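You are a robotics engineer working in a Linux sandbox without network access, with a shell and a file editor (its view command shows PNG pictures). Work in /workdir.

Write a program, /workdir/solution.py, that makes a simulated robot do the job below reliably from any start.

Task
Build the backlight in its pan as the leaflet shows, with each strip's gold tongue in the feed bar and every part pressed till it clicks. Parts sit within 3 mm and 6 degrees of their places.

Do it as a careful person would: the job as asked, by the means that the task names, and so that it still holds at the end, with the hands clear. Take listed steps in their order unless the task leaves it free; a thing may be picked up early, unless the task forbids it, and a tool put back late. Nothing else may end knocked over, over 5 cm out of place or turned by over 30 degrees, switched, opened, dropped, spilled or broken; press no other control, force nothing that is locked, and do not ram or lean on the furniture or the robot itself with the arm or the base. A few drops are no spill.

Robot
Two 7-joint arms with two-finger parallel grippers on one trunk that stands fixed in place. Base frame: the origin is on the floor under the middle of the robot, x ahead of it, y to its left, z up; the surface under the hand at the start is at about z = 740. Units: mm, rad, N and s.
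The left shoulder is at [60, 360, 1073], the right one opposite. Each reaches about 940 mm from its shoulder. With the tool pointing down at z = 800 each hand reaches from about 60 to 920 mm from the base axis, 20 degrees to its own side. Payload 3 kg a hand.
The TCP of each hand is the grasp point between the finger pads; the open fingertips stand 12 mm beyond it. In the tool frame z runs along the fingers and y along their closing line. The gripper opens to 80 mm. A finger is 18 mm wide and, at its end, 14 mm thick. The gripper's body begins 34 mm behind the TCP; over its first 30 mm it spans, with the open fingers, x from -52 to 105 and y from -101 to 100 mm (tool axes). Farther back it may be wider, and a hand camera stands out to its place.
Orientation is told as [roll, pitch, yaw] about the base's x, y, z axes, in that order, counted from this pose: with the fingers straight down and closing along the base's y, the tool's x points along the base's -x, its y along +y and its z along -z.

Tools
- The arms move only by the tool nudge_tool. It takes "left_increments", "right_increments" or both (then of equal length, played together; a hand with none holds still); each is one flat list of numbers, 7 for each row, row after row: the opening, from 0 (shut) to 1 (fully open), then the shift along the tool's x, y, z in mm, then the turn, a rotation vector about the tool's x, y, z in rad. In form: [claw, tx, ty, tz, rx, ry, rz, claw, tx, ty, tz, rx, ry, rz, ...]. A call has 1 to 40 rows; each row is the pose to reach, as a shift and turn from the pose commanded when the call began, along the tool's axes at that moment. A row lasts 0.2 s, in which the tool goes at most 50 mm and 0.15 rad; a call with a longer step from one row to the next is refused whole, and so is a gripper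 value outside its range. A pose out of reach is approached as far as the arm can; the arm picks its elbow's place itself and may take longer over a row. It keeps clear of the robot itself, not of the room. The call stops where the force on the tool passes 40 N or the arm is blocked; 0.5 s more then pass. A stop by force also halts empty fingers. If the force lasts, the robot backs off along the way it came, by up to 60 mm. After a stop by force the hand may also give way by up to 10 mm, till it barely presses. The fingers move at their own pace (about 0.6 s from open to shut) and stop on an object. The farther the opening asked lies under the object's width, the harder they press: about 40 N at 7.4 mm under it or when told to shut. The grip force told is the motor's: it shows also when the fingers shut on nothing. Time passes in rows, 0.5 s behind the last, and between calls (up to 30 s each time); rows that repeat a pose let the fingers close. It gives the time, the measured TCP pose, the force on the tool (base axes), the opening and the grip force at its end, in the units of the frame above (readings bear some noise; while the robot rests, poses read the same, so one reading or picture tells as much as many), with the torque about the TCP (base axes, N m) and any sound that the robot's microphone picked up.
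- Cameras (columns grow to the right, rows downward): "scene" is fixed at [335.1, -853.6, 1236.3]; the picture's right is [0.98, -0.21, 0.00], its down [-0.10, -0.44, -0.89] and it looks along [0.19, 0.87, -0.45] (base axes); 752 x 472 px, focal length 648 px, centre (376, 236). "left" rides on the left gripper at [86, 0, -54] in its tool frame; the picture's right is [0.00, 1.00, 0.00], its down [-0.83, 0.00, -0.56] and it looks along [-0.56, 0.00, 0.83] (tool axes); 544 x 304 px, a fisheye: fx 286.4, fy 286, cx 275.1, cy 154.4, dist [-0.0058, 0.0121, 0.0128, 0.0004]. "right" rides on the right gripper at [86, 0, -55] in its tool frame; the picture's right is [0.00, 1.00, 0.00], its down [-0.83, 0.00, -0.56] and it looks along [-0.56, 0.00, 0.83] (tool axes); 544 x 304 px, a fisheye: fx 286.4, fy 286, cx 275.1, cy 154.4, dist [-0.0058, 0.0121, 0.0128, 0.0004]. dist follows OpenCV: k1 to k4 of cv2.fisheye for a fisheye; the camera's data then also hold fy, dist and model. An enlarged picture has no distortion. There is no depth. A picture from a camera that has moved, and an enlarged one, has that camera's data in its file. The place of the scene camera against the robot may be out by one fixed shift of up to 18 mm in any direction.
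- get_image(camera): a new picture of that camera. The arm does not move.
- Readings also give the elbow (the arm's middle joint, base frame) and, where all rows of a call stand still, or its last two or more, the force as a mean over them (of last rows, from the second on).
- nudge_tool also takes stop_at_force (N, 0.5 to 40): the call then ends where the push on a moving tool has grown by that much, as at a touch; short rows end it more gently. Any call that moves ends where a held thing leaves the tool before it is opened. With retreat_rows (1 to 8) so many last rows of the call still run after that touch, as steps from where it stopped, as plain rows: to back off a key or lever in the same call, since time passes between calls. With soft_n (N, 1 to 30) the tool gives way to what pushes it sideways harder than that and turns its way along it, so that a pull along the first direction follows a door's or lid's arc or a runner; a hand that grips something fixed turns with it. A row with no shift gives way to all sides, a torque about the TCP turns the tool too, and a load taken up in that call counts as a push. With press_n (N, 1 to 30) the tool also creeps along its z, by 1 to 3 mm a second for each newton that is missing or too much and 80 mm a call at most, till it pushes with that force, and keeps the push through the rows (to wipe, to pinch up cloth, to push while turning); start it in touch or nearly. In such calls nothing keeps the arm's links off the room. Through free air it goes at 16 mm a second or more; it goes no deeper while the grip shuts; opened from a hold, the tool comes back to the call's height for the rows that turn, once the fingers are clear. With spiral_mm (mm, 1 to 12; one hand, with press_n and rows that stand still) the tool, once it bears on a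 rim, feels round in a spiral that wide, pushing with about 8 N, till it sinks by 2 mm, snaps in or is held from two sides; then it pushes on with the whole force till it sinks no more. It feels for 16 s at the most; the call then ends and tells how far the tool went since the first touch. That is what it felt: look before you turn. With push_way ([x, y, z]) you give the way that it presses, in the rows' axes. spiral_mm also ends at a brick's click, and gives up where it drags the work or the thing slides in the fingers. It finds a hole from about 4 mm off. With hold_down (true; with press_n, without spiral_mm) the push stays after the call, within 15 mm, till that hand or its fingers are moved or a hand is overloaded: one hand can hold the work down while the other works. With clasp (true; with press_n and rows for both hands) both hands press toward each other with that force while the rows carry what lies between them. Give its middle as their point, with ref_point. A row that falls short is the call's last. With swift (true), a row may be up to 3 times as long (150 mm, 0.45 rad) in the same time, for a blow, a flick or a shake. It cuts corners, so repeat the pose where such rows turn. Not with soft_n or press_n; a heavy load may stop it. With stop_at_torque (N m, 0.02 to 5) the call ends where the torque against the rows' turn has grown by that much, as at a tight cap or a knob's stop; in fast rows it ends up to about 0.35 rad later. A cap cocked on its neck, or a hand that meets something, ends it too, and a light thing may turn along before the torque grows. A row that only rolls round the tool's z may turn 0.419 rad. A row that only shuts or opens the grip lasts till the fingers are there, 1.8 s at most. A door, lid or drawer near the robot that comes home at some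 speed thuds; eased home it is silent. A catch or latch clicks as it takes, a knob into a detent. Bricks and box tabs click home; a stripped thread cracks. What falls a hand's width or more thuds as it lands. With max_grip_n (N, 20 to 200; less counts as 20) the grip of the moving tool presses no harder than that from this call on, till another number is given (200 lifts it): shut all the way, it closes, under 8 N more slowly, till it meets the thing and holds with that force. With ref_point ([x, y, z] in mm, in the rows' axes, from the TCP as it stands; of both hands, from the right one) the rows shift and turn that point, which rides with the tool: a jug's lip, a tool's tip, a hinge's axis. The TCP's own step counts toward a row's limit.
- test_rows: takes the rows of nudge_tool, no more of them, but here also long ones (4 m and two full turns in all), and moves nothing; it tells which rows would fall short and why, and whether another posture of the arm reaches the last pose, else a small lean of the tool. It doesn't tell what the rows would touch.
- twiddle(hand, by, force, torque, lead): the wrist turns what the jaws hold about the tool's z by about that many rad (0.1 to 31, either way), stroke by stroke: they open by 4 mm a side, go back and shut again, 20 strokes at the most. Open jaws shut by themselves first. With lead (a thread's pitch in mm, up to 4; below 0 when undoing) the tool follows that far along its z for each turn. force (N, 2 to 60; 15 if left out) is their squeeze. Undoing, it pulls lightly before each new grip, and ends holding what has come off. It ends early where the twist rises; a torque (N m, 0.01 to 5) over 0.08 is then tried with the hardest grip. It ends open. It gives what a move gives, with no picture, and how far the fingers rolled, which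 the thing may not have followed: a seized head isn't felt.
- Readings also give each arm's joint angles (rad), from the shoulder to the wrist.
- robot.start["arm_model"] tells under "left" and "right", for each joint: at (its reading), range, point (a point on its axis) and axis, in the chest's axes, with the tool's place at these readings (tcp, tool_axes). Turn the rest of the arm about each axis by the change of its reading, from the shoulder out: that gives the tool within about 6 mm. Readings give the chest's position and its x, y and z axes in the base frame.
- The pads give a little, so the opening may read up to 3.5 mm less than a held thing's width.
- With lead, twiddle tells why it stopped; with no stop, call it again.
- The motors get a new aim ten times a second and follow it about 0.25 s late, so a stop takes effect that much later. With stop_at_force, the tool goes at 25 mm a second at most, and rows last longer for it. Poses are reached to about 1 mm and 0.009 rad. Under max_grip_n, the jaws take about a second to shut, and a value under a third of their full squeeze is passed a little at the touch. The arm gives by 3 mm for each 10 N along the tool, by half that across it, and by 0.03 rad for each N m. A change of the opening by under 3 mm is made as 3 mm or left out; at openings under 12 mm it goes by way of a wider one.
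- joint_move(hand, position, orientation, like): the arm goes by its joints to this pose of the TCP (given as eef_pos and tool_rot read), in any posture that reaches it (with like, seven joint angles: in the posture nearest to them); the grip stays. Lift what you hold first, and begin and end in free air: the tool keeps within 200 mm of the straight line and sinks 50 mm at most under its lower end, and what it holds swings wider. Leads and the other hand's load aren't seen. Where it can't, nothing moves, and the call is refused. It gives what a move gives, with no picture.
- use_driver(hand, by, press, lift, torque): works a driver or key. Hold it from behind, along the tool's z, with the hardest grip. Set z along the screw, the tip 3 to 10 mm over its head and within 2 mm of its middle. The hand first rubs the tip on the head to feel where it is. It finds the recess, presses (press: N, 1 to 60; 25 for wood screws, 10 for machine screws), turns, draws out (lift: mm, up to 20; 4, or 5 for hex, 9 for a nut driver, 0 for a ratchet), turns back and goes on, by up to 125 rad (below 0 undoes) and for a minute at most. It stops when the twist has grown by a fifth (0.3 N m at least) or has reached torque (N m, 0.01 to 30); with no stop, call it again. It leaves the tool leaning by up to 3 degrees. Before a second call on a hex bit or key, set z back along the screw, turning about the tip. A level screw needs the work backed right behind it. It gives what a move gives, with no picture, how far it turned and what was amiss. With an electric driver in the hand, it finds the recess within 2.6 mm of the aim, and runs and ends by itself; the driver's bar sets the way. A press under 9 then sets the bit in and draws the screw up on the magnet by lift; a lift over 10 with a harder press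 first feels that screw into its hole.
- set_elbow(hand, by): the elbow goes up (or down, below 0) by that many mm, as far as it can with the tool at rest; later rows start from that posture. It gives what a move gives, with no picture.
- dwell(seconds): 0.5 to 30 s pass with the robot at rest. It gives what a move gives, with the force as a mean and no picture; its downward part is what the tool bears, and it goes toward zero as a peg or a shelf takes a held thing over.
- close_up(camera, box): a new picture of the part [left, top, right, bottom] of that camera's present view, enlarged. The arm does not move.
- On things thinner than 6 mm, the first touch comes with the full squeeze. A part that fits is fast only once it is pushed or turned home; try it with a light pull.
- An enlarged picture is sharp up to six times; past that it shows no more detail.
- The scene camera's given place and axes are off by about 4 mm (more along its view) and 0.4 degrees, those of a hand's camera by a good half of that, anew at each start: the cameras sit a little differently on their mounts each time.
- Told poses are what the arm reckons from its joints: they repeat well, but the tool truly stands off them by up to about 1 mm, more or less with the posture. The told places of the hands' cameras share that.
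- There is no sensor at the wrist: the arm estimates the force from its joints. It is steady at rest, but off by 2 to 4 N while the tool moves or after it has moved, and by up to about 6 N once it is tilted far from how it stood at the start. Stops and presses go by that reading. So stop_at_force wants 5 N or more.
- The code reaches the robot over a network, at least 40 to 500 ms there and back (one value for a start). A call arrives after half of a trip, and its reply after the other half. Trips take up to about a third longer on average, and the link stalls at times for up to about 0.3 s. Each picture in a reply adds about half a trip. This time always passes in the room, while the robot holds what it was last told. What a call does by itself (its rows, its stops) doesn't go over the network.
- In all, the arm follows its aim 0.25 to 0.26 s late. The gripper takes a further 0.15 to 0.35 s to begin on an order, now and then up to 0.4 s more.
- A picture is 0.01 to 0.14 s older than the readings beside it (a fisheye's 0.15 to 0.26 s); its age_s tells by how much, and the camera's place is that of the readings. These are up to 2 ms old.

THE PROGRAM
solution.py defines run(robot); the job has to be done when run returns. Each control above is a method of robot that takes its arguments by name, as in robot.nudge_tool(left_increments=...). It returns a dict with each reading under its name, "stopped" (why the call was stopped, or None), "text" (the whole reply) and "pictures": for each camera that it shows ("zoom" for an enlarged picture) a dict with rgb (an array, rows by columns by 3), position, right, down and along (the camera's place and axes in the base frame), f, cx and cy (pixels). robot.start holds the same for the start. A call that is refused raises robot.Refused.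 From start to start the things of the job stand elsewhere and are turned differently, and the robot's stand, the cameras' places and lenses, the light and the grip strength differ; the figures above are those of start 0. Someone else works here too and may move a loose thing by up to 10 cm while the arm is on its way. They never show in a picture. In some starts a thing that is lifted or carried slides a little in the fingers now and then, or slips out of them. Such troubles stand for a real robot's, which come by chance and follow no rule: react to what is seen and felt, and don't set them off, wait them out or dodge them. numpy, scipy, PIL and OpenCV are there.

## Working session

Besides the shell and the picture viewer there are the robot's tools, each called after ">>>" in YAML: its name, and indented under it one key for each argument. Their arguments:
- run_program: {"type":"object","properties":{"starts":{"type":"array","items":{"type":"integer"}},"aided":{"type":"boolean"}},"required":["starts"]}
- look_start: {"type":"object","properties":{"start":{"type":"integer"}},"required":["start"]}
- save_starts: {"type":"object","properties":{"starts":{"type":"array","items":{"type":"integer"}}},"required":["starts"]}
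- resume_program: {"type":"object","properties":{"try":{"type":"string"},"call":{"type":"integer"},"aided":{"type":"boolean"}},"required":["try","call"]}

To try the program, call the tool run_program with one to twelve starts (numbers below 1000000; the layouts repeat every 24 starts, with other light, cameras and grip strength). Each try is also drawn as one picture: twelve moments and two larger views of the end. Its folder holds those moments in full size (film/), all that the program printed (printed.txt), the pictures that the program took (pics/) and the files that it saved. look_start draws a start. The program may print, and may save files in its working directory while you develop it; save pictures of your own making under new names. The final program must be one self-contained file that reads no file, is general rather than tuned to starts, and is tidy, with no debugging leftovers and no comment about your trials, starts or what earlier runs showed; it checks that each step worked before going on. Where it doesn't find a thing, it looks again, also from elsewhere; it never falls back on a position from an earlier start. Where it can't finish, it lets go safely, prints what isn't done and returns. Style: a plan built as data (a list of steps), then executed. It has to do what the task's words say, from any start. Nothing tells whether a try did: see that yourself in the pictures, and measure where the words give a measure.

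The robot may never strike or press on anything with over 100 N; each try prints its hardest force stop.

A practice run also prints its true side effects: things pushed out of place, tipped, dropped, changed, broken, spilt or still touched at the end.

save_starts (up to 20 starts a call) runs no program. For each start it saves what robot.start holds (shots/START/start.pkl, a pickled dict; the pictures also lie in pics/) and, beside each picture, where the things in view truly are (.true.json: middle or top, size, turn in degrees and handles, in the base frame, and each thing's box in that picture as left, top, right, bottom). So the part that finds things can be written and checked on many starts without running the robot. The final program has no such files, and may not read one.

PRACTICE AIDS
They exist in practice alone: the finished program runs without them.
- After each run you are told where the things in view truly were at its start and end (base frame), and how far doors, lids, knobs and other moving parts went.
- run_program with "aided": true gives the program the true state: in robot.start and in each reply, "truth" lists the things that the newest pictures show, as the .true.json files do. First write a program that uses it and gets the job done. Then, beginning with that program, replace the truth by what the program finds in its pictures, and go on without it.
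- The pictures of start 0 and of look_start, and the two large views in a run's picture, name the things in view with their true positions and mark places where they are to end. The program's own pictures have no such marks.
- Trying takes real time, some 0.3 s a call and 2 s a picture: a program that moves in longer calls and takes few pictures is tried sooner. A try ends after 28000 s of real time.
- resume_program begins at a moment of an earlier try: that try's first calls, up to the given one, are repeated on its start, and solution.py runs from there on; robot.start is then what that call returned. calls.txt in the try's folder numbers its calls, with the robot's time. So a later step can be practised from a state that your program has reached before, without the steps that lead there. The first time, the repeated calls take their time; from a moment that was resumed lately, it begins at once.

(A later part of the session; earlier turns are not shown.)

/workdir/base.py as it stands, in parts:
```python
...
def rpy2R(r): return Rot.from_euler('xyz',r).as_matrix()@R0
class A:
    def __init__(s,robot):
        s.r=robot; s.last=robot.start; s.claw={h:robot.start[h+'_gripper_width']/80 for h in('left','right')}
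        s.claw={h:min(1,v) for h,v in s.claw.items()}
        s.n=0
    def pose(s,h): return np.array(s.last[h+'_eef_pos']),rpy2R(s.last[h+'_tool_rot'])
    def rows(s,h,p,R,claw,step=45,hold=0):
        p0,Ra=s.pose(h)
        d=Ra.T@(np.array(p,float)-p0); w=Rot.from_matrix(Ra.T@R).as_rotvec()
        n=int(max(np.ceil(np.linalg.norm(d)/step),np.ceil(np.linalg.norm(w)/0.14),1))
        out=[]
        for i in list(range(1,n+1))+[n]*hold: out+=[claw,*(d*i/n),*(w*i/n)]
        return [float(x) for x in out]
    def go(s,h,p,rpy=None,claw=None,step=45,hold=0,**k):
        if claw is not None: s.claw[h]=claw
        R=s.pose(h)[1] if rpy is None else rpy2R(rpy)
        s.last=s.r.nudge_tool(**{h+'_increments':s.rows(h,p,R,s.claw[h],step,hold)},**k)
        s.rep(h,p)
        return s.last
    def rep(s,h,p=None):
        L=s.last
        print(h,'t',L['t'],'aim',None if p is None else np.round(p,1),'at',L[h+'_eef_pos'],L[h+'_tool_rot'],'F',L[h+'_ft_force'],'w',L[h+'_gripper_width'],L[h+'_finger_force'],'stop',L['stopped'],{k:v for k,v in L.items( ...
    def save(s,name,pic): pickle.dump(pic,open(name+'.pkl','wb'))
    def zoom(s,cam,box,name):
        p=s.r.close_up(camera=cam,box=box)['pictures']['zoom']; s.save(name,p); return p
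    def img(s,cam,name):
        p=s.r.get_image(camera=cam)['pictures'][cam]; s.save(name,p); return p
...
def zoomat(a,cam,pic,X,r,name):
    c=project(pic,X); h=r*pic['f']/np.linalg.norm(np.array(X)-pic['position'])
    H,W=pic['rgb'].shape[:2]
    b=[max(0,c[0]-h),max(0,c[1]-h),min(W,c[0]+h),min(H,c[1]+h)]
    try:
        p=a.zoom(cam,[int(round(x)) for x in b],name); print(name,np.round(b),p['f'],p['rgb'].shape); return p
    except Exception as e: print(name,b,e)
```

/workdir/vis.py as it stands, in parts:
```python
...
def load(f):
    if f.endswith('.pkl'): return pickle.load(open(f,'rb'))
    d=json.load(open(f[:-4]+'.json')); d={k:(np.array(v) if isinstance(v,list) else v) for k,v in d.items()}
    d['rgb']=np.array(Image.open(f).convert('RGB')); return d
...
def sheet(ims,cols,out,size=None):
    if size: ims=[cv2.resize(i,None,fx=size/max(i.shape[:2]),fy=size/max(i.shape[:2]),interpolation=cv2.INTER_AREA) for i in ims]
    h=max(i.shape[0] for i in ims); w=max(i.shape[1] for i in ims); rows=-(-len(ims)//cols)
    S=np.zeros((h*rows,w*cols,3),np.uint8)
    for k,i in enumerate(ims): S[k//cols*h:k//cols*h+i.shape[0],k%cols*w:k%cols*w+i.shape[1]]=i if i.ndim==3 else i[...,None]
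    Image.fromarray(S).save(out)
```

View /workdir/pics/a.png

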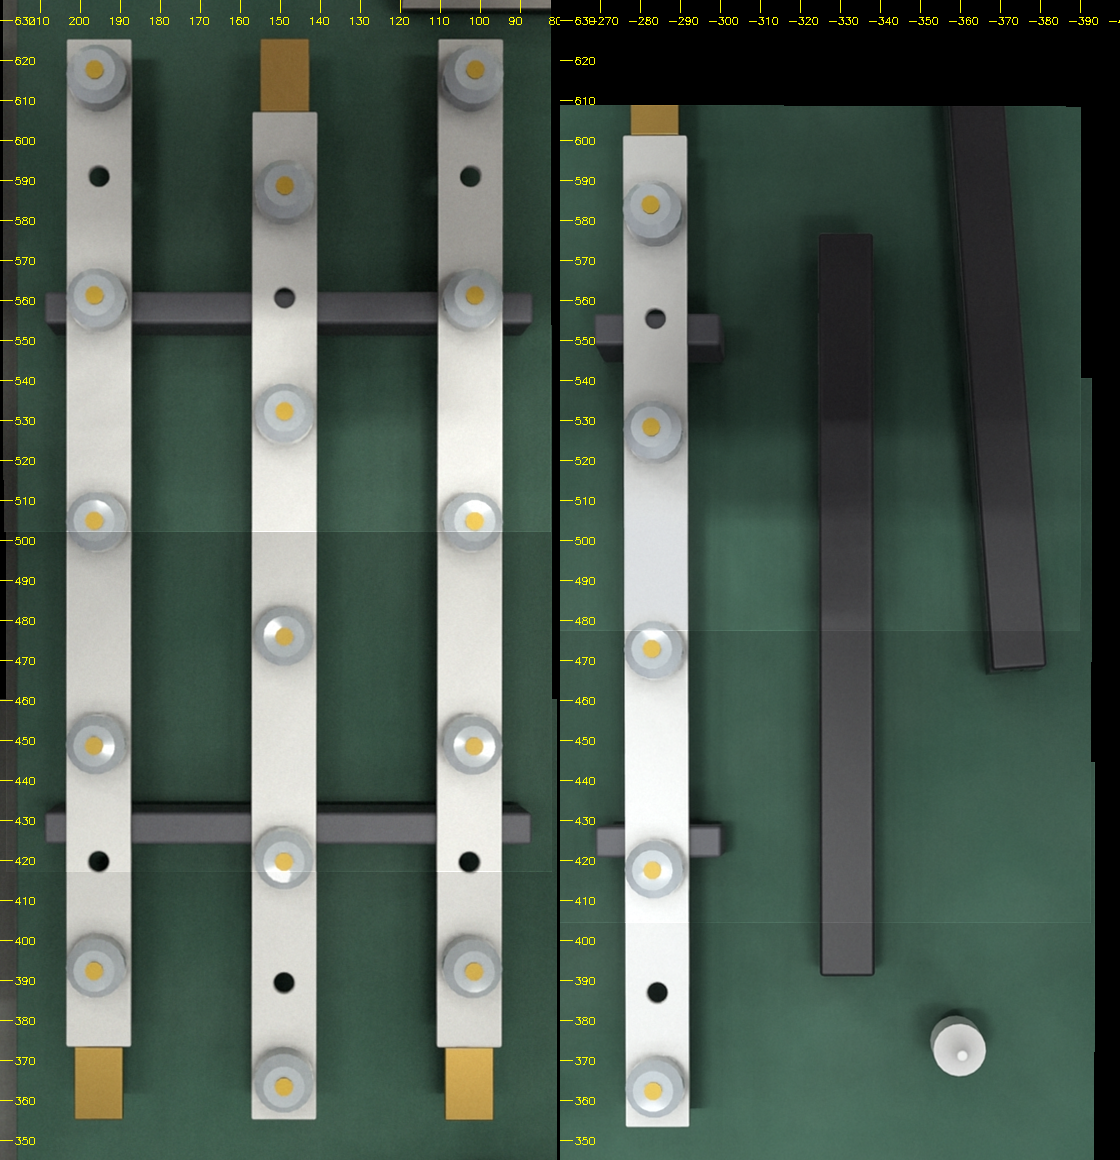

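```bash
cd /workdir; cat base.py > solution.py; cat >> solution.py <<'E'
def run(robot):
    a=A(robot)
    h='right'
    def raw(rows,**k):
        a.last=robot.nudge_tool(right_increments=[float(x) for r in rows for x in r],**k); a.rep(h)
    a.go(h,[400,-350,1000],[0,0,0])
    a.last=robot.dwell(seconds=1); a.rep(h)
    raw([[1,0,0,0,0,0,0]]*3)
    print('y+100'); raw([[1,0,50,0,0,0,0],[1,0,100,0,0,0,0]])
    raw([[1,0,0,0,0,0,0]]*3)
    print('y-100 slow'); raw([[1,0,-10*i,0,0,0,0] for i in range(1,11)])
    for i in range(4):
        print('y+.5'); raw([[1,0,.5,0,0,0,0]])
    for i in range(4):
        print('x+.5'); raw([[1,-.5,0,0,0,0,0]])
    for i in range(3):
        print('rz+.004'); raw([[1,0,0,0,0,0,.004]])
    r=robot.test_rows(right_increments=[1,-200,400,200,0,0,0, 1,-285,561,215,0,0,0, 1,-200,400,200,0,0,2.8]); print(r.keys()); print(r['text'])
    r=robot.test_rows(right_increments=[1,-200,400,200,0,0,0]); print({k:v for k,v in r.items() if k!='truth'})
    for b in ([0,0,544,304],[120,0,424,304],[0,0,272,304],[200,0,344,40]):
        p=a.zoom(h,b,'z%d'%b[2]); print(b,p['f'],p['cx'],p['cy'],p['rgb'].shape)
    a.go(h,[450,-300,900],[0,0,-0.77],claw=.2,hold=4)
    s=a.img('scene','sc')
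    zoomat(a,'scene',s,[450,-300,990],120,'hand')
    a.img(h,'fing')
    a.go(h,[450,-300,900],[0,0,0.8],claw=.2,hold=4)
    zoomat(a,'scene',s,[450,-300,990],120,'hand2')
    zoomat(a,'scene',s,[450,-300,915],35,'hand3')
    print(a.last['truth'][:2])
E
```

```text
(no output)
```

>>> run_program:
  starts: [2]
  aided: true

```text
start 2: the program ran to its end; ended at 33 s after 30 calls; force stops 0; side effects: none; picture: runs/006_start2/film.png
truly, at the start (base frame, mm): green feed bar middle [319.0, 40.0, 769.0], turned 0.0 degrees; short light strip middle [489.0, 104.0, 768.0], turned 0.0 degrees; short light strip middle [489.0, 150.0, 768.0], turned -180.0 degrees; short light strip middle [489.0, 196.0, 768.0], turned 0.0 degrees; short light strip middle [489.0, -284.0, 768.0], turned -180.0 degrees; white support pin middle [288.0, -9.0, 763.0], turned -94.0 degrees; white support pin middle [359.0, -244.0, 763.0], turned -108.0 degrees; white support pin middle [375.0, -360.0, 763.0], turned 87.0 degrees; white support pin middle [350.0, -144.0, 763.0], turned 156.0 degrees; white support pin middle [266.0, -224.0, 746.0], turned 88.0 degrees; black end rail middle [487.0, -332.0, 758.0], turned -90.0 degrees; black end rail middle [565.0, -369.0, 758.0], turned 94.0 degrees; backlight leaflet middle [732.0, -90.0, 885.0], turned -90.0 degrees; backlight pan middle [485.0, -90.0, 765.0], turned -90.0 degrees; screen care caddy middle [502.0, 335.0, 755.0], turned -90.0 degrees; green job board middle [557.0, -90.0, 752.0], turned -90.0 degrees
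truly, at the end (base frame, mm): green feed bar middle [319.0, 40.0, 769.0], turned 0.0 degrees; short light strip middle [489.0, 104.0, 768.0], turned 0.0 degrees; short light strip middle [489.0, 150.0, 768.0], turned -180.0 degrees; short light strip middle [489.0, 196.0, 768.0], turned 0.0 degrees; short light strip middle [489.0, -284.0, 768.0], turned -180.0 degrees; white support pin middle [288.0, -9.0, 763.0], turned -94.0 degrees; white support pin middle [359.0, -244.0, 763.0], turned -108.0 degrees; white support pin middle [375.0, -360.0, 763.0], turned 87.0 degrees; white support pin middle [350.0, -144.0, 763.0], turned 156.0 degrees; white support pin middle [266.0, -224.0, 746.0], turned 88.0 degrees; black end rail middle [487.0, -332.0, 758.0], turned -90.0 degrees; black end rail middle [565.0, -369.0, 758.0], turned 94.0 degrees; blue screen spray middle [322.0, -440.0, 795.0], turned -90.0 degrees; purple screen cloth middle [463.0, -500.0, 759.0], its own corners [[395.0, -409.0, 759.0], [468.0, -491.0, 741.0], [516.0, -545.0, 741.0], [492.0, -397.0, 740.0]], 24% lying open; backlight pan middle [485.0, -90.0, 765.0], turned -90.0 degrees; yellow swab tube middle [318.0, -498.0, 780.0], turned -90.0 degrees

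y+.5
right t 11.2 aim None at [399.7, -350.0, 999.7] [0.0, 0.0, 0.001] F [-1.0, 0.2, 0.2] w 80.0 0.2 stop None {}
y+.5
right t 12.2 aim None at [399.7, -350.0, 999.6] [0.0, 0.0, 0.001] F [-1.1, 0.2, 0.2] w 80.0 0.1 stop None {}
y+.5
right t 13.2 aim None at [400.3, -348.9, 999.8] [0.0, 0.0, 0.001] F [-1.4, -0.5, 0.3] w 80.0 0.1 stop None {}
y+.5
right t 14.2 aim None at [399.1, -348.3, 999.7] [0.0, 0.0, 0.001] F [-0.6, -1.1, 0.4] w 80.0 0.0 stop None {}
x+.5
right t 15.2 aim None at [400.1, -348.6, 1000.0] [0.0, 0.0, 0.001] F [-1.1, -1.1, 0.9] w 80.0 0.1 stop None {}
x+.5
right t 16.2 aim None at [400.1, -348.6, 1000.0] [0.0, 0.0, 0.001] F [-0.9, -1.1, 0.8] w 80.0 0.1 stop None {}
x+.5
right t 17.1 aim None at [401.7, -348.1, 999.9] [0.0, 0.0, 0.001] F [-1.6, -0.9, 0.3] w 80.0 0.0 stop None {}
x+.5
right t 18.1 aim None at [401.5, -348.2, 999.8] [0.0, 0.0, 0.001] F [-1.6, -0.9, 0.4] w 80.0 0.0 stop None {}
rz+.004
right t 19.1 aim None at [401.5, -348.2, 999.8] [0.0, 0.0, -0.009] F [-1.4, -1.2, 0.1] w 80.0 0.0 stop None {}
rz+.004
right t 20.1 aim None at [401.5, -348.2, 999.9] [0.0, 0.0, -0.007] F [-1.5, -1.2, 0.1] w 80.0 0.1 stop None {}
rz+.004
right t 21.1 aim None at [401.5, -348.2, 999.9] [0.0, 0.0, -0.016] F [-1.1, -1.1, 0.0] w 80.0 0.0 stop None {}
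dict_keys(['stopped', 'text', 'right hand would fall short', 'truth', 'pictures'])
right hand would fall short: row 2, 3 (row 2: the arm would meet the other arm; short by 183.0 mm and 0.0 rad; another posture of the arm reaches the last pose)
{'stopped': None, 'text': 'every row is in reach', 'every row is in reach': '', 'pictures': {}}
[0, 0, 544, 304] 174.2 277.6 274.8 (544, 544, 3)
[120, 0, 424, 304] 411.5 278.6 277.0 (544, 544, 3)
[0, 0, 272, 304] 309.6 520.3 277.2 (544, 544, 3)
[200, 0, 344, 40] 951.3 284.1 765.9 (544, 544, 3)
right t 26.2 aim [ 450 -300  900] at [449.7, -300.2, 899.8] [0.0, 0.005, -0.764] F [1.0, -1.8, 1.0] w 16.0 0.1 stop None {}
hand [330.  94. 533. 297.] 1507.6 (472, 752, 3)
right t 31.5 aim [ 450 -300  900] at [450.7, -299.8, 900.3] [-0.007, 0.0, 0.798] F [-0.5, -0.6, 0.6] w 16.0 0.1 stop None {}
hand2 [330.  94. 533. 297.] 1507.6 (472, 752, 3)
hand3 [401. 225. 458. 282.] 5369.2 (472, 752, 3)
[{'name': 'green feed bar', 'centre': [319.0, 40.0, 769.0], 'size': [18.0, 176.0, 10.0], 'yaw': 0.0, 'tilt': 0, 'foot_top_z': [764.0, 773.0]}, {'name': 'short light strip', 'centre': [489.0, 104.0, 768.0], 'size': [268.0, 16.0, 8.0], 'yaw': 0.0, 'tilt': 0, 'foot_top_z': [764.0, 772.0]}]
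```

```bash
cd /workdir; head -9 runs/006_start2/printed.txt; python3 - <<'E'
from vis import *
d='runs/006_start2/'
sheet([load(d+n+'.pkl')['rgb'] for n in 'hand hand2 hand3 fing z544 z272'.split()],2,'pics/b.png',600)
E
```

```text
right t 1.7 aim [ 400 -350 1000] at [399.2, -350.4, 1000.2] [0.0, 0.0, 0.002] F [0.9, 0.4, 1.6] w 80.0 0.0 stop None {}
right t 3.4 aim None at [399.4, -350.2, 1000.3] [0.0, 0.0, 0.002] F [0.8, 0.3, 1.5] w 80.0 0.1 stop None {}
right t 4.8 aim None at [399.4, -350.2, 1000.3] [0.0, 0.0, 0.002] F [0.8, 0.4, 1.4] w 80.0 0.0 stop None {}
y+100
right t 6.0 aim None at [399.9, -250.4, 999.8] [-0.005, 0.0, 0.0] F [-0.1, -1.8, -0.2] w 80.0 0.1 stop None {}
right t 7.4 aim None at [400.1, -250.2, 1000.1] [0.0, 0.0, 0.001] F [0.6, -1.9, -0.4] w 80.0 0.1 stop None {}
y-100 slow
right t 10.2 aim None at [399.6, -350.1, 999.6] [0.0, 0.0, 0.001] F [-1.0, 0.4, 0.2] w 80.0 0.0 stop None {}
y+.5
```

View /workdir/pics/b.png

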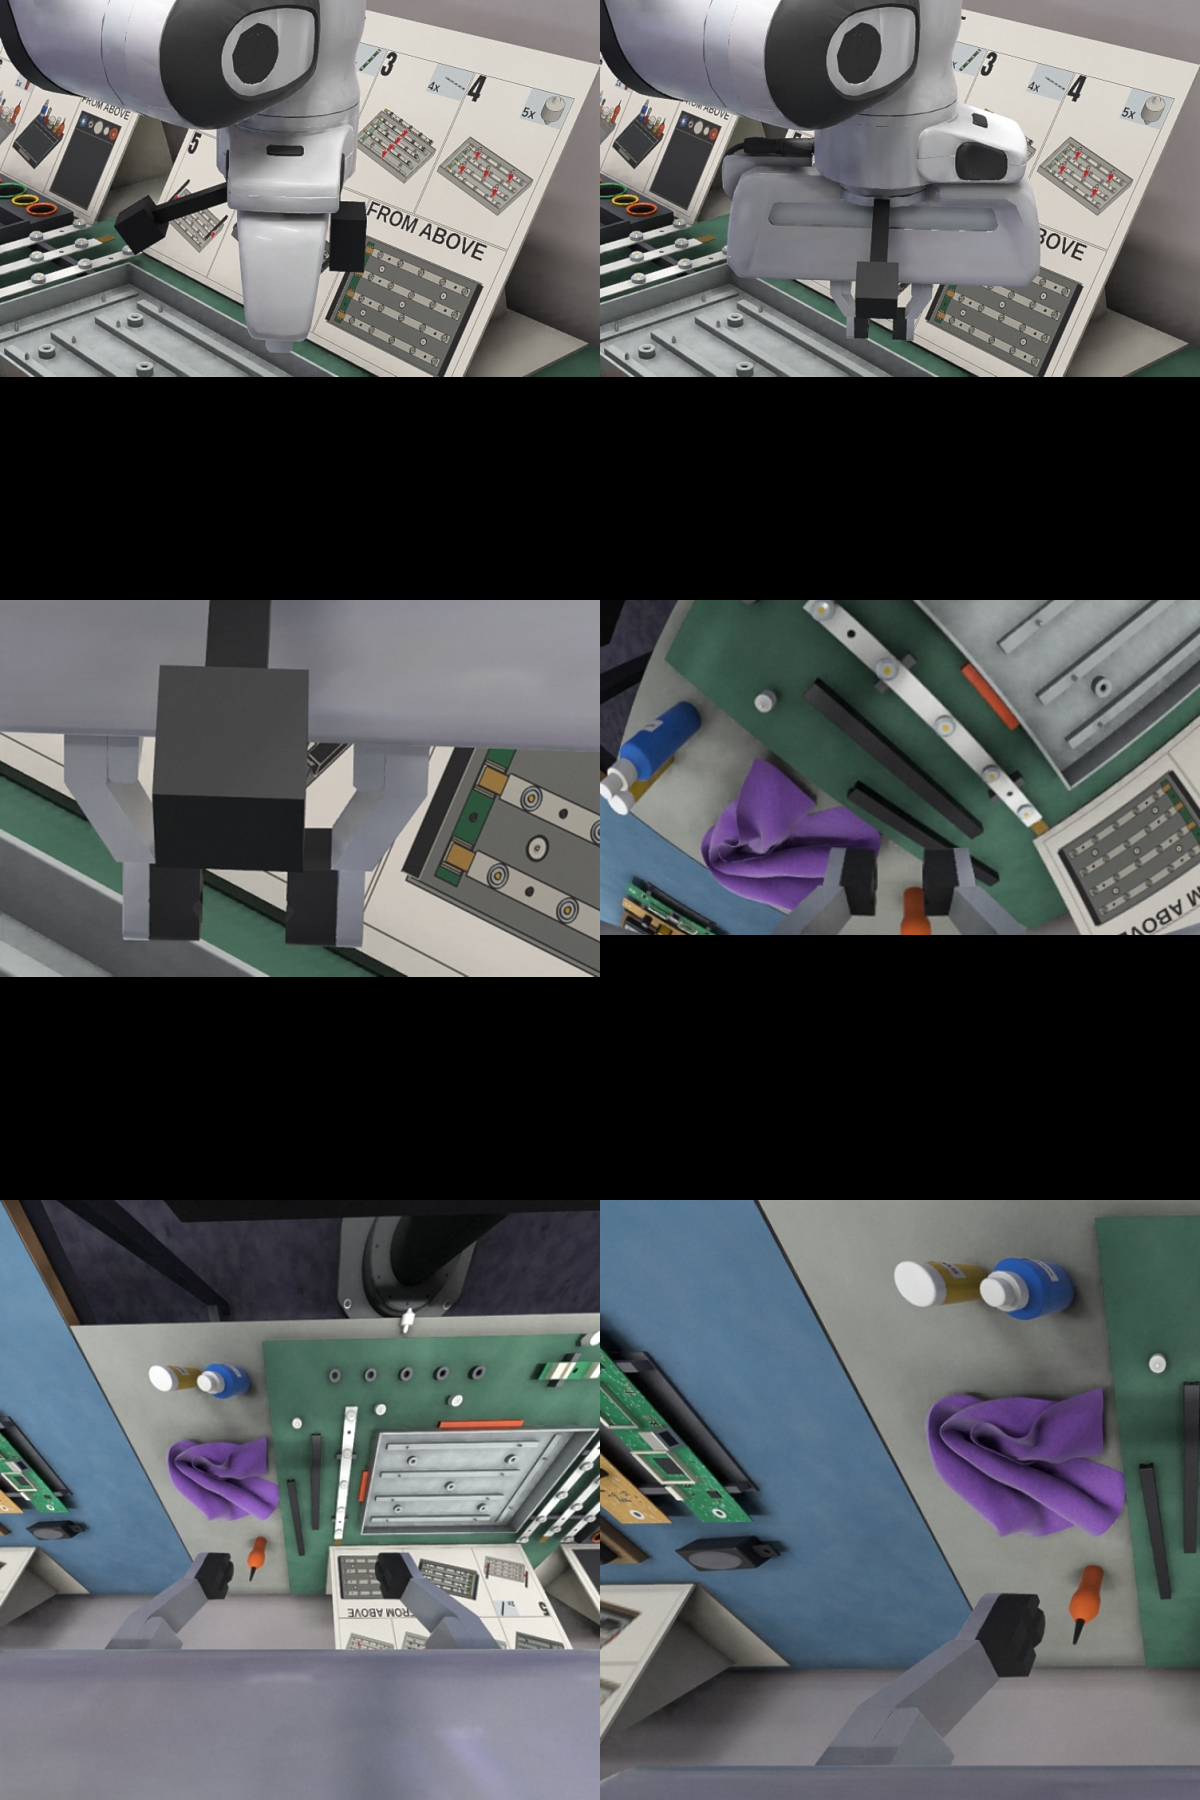

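```bash
cd /workdir; python3 - <<'E'
from vis import *
sheet([np.array(Image.open(f'shots/{s}/pics/000_right.png').convert('RGB'))[::-1,::-1] for s in list(range(27))+[48]],4,'pics/b.png',380)
E
python3 -c "import cv2,scipy,numpy;print(cv2.__version__,scipy.__version__,numpy.__version__)"
```

```text
4.12.0 1.16.1 2.3.5
```

View /workdir/pics/b.png

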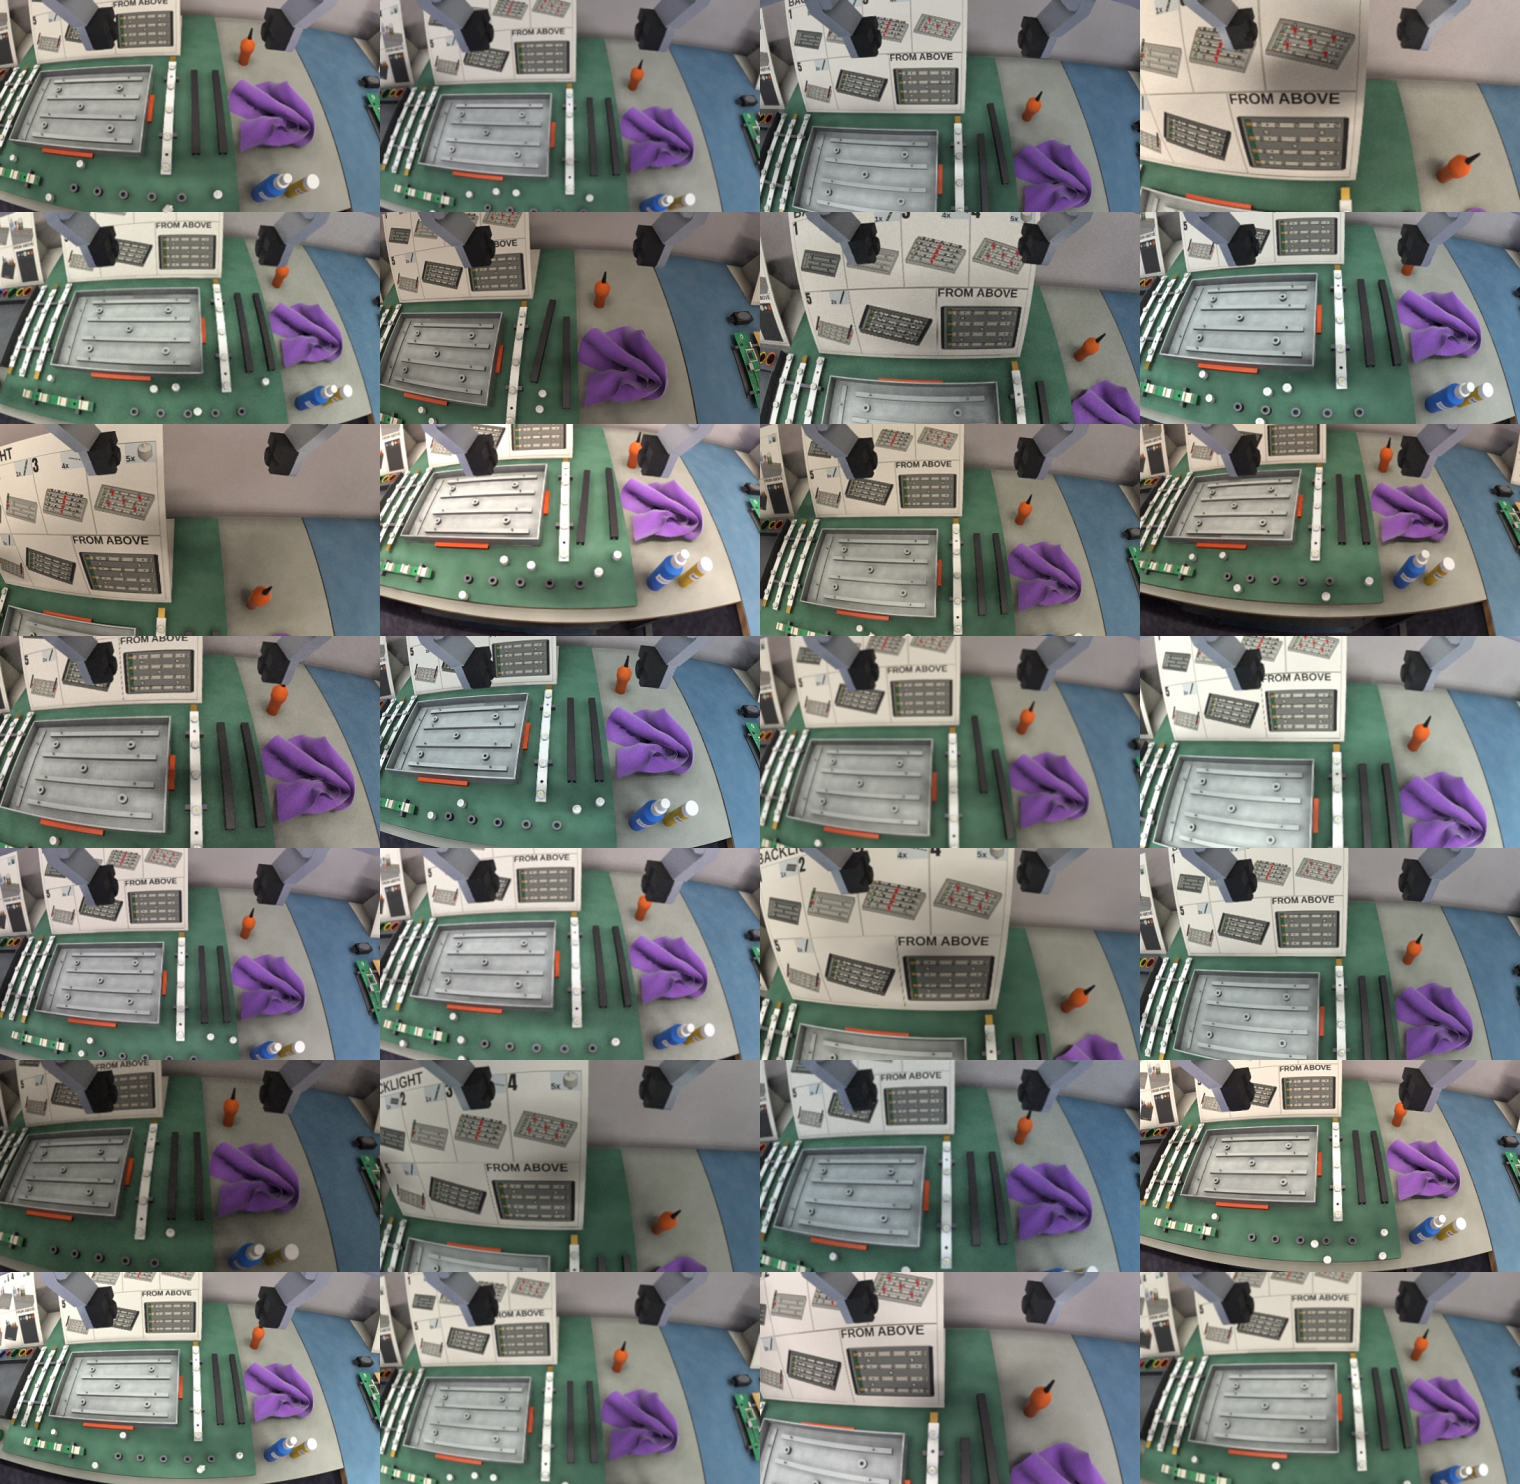

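```bash
cd /workdir; python3 - <<'E'
import re
s=open('base.py').read()
s=s.replace("        s.n=0\n","        s.n=0; s.cmd={h:s.pose(h) for h in('left','right')}\n")
s=s.replace("p0,Ra=s.pose(h)\n","p0,Ra=s.cmd[h]\n")
s=s.replace("R=s.pose(h)[1] if rpy is None","R=s.cmd[h][1] if rpy is None")
s=s.replace("        s.rep(h,p)\n","        s.cmd[h]=s.pose(h) if (s.last['stopped'] or 'press_n' in k) else (np.array(p,float),R)\n        if s.verbose: s.rep(h,p)\n")
s=s.replace("class A:\n","class A:\n    verbose=True\n")
s=s.replace("pickle.dump(pic,","pic['read']={k:v for k,v in s.last.items() if k not in('pictures','text')}; pickle.dump(pic,")
open('base.py','w').write(s)
E
cat base.py > solution.py; cat >> solution.py <<'E'
def run(robot):
    a=A(robot); a.verbose=False
    a.go('right',[380,-230,1060],[0,0.3,0],hold=2)
    a.go('left',[380,230,1060],[0,0.3,0],hold=2)
    T=[]
    for h in ('right','left'):
        r=robot.close_up(camera=h,box=[50,0,500,304]); a.save('wide_'+h,r['pictures']['zoom']); T+=r['truth']
    P=np.array([t['centre'] for t in T if 'feed' in t['name']][0])+[166,-130,0]; P[2]=752
    pickle.dump((P,T),open('truth.pkl','wb'))
    for h,o in (('right','left'),('left','right')):
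        a.go(o,[380,480 if o=='left' else -480,1060],[0,0,0])
        for i,(c,rpy) in enumerate([((-15,0,230),(0,.6,0)),((-120,0,170),(0,0,0)),((0,130,170),(0,0,-1.57)),((0,-130,170),(0,0,1.57 if h=='right' else 1.0))]):
            R=rpy2R(rpy)
            if i==3: c=(-130*np.cos(rpy[2]),-130*np.sin(rpy[2]),170)
            a.go(h,P+c-R@[86,0,-54],rpy,hold=2)
            a.zoom(h,[110,0,440,304],f'cal_{h}{i}')
        sg=1 if h=='left' else -1
        R=rpy2R((0,.6,0))
        for i,c in enumerate([(-40,sg*230,260),(-160,sg*130,260)]):
            a.go(h,P+c-R@[86,0,-54],(0,.6,0),hold=2)
            a.zoom(h,[90,0,460,304],f'sur_{h}{i}')
E
python3 - <<'E'
import pickle,numpy as np
from base import rpy2R
for s in range(6):
    d=pickle.load(open(f'shots/{s}/start.pkl','rb'))
    for h in ('left','right'):
        p=d['pictures'][h];R=rpy2R(d[h+'_tool_rot'])
        print(s,h,np.round(R.T@(p['position']-d[h+'_eef_pos']),1),np.round(R.T@p['right'],4),np.round(R.T@p['along'],4))
E
```

```text
0 left [ 85.3   0.2 -54.3] [-0.0012  1.     -0.0023] [-0.563   0.0013  0.8265]
0 right [ 84.6  -0.7 -53.8] [-0.001   1.     -0.0026] [-0.5636  0.0015  0.8261]
1 left [ 86.1   0.1 -54.6] [ 1.6e-03  1.0e+00 -3.0e-04] [-0.5628  0.0011  0.8267]
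1 right [ 86.1   2.  -53.7] [ 4.e-04  1.e+00 -1.e-04] [-5.626e-01  3.000e-04  8.267e-01]
2 left [ 86.6  -0.2 -54.3] [ 1.1e-03  1.0e+00 -4.0e-04] [-0.5619  0.0009  0.8272]
2 right [ 86.4   1.2 -53.8] [-8.e-04  1.e+00 -1.e-04] [-5.616e-01 -4.000e-04  8.274e-01]
3 left [ 85.7  -0.6 -54.4] [-1.2e-03  1.0e+00 -4.0e-04] [-5.606e-01 -3.000e-04  8.281e-01]
3 right [ 86.4  -1.  -53.9] [-9.e-04  1.e+00 -5.e-04] [-0.5602  0.      0.8283]
4 left [ 86.4   0.3 -54.4] [-9.e-04  1.e+00 -6.e-04] [-0.5623 -0.      0.827 ]
4 right [ 86.2   1.3 -53.6] [-4.e-04  1.e+00  4.e-04] [-5.621e-01 -6.000e-04  8.272e-01]
5 left [ 85.1   0.4 -54.5] [ 4.e-04  1.e+00 -4.e-04] [-5.630e-01  6.000e-04  8.265e-01]
5 right [ 84.7   0.  -54.1] [8.e-04 1.e+00 4.e-04] [-5.632e-01  2.000e-04  8.263e-01]
```

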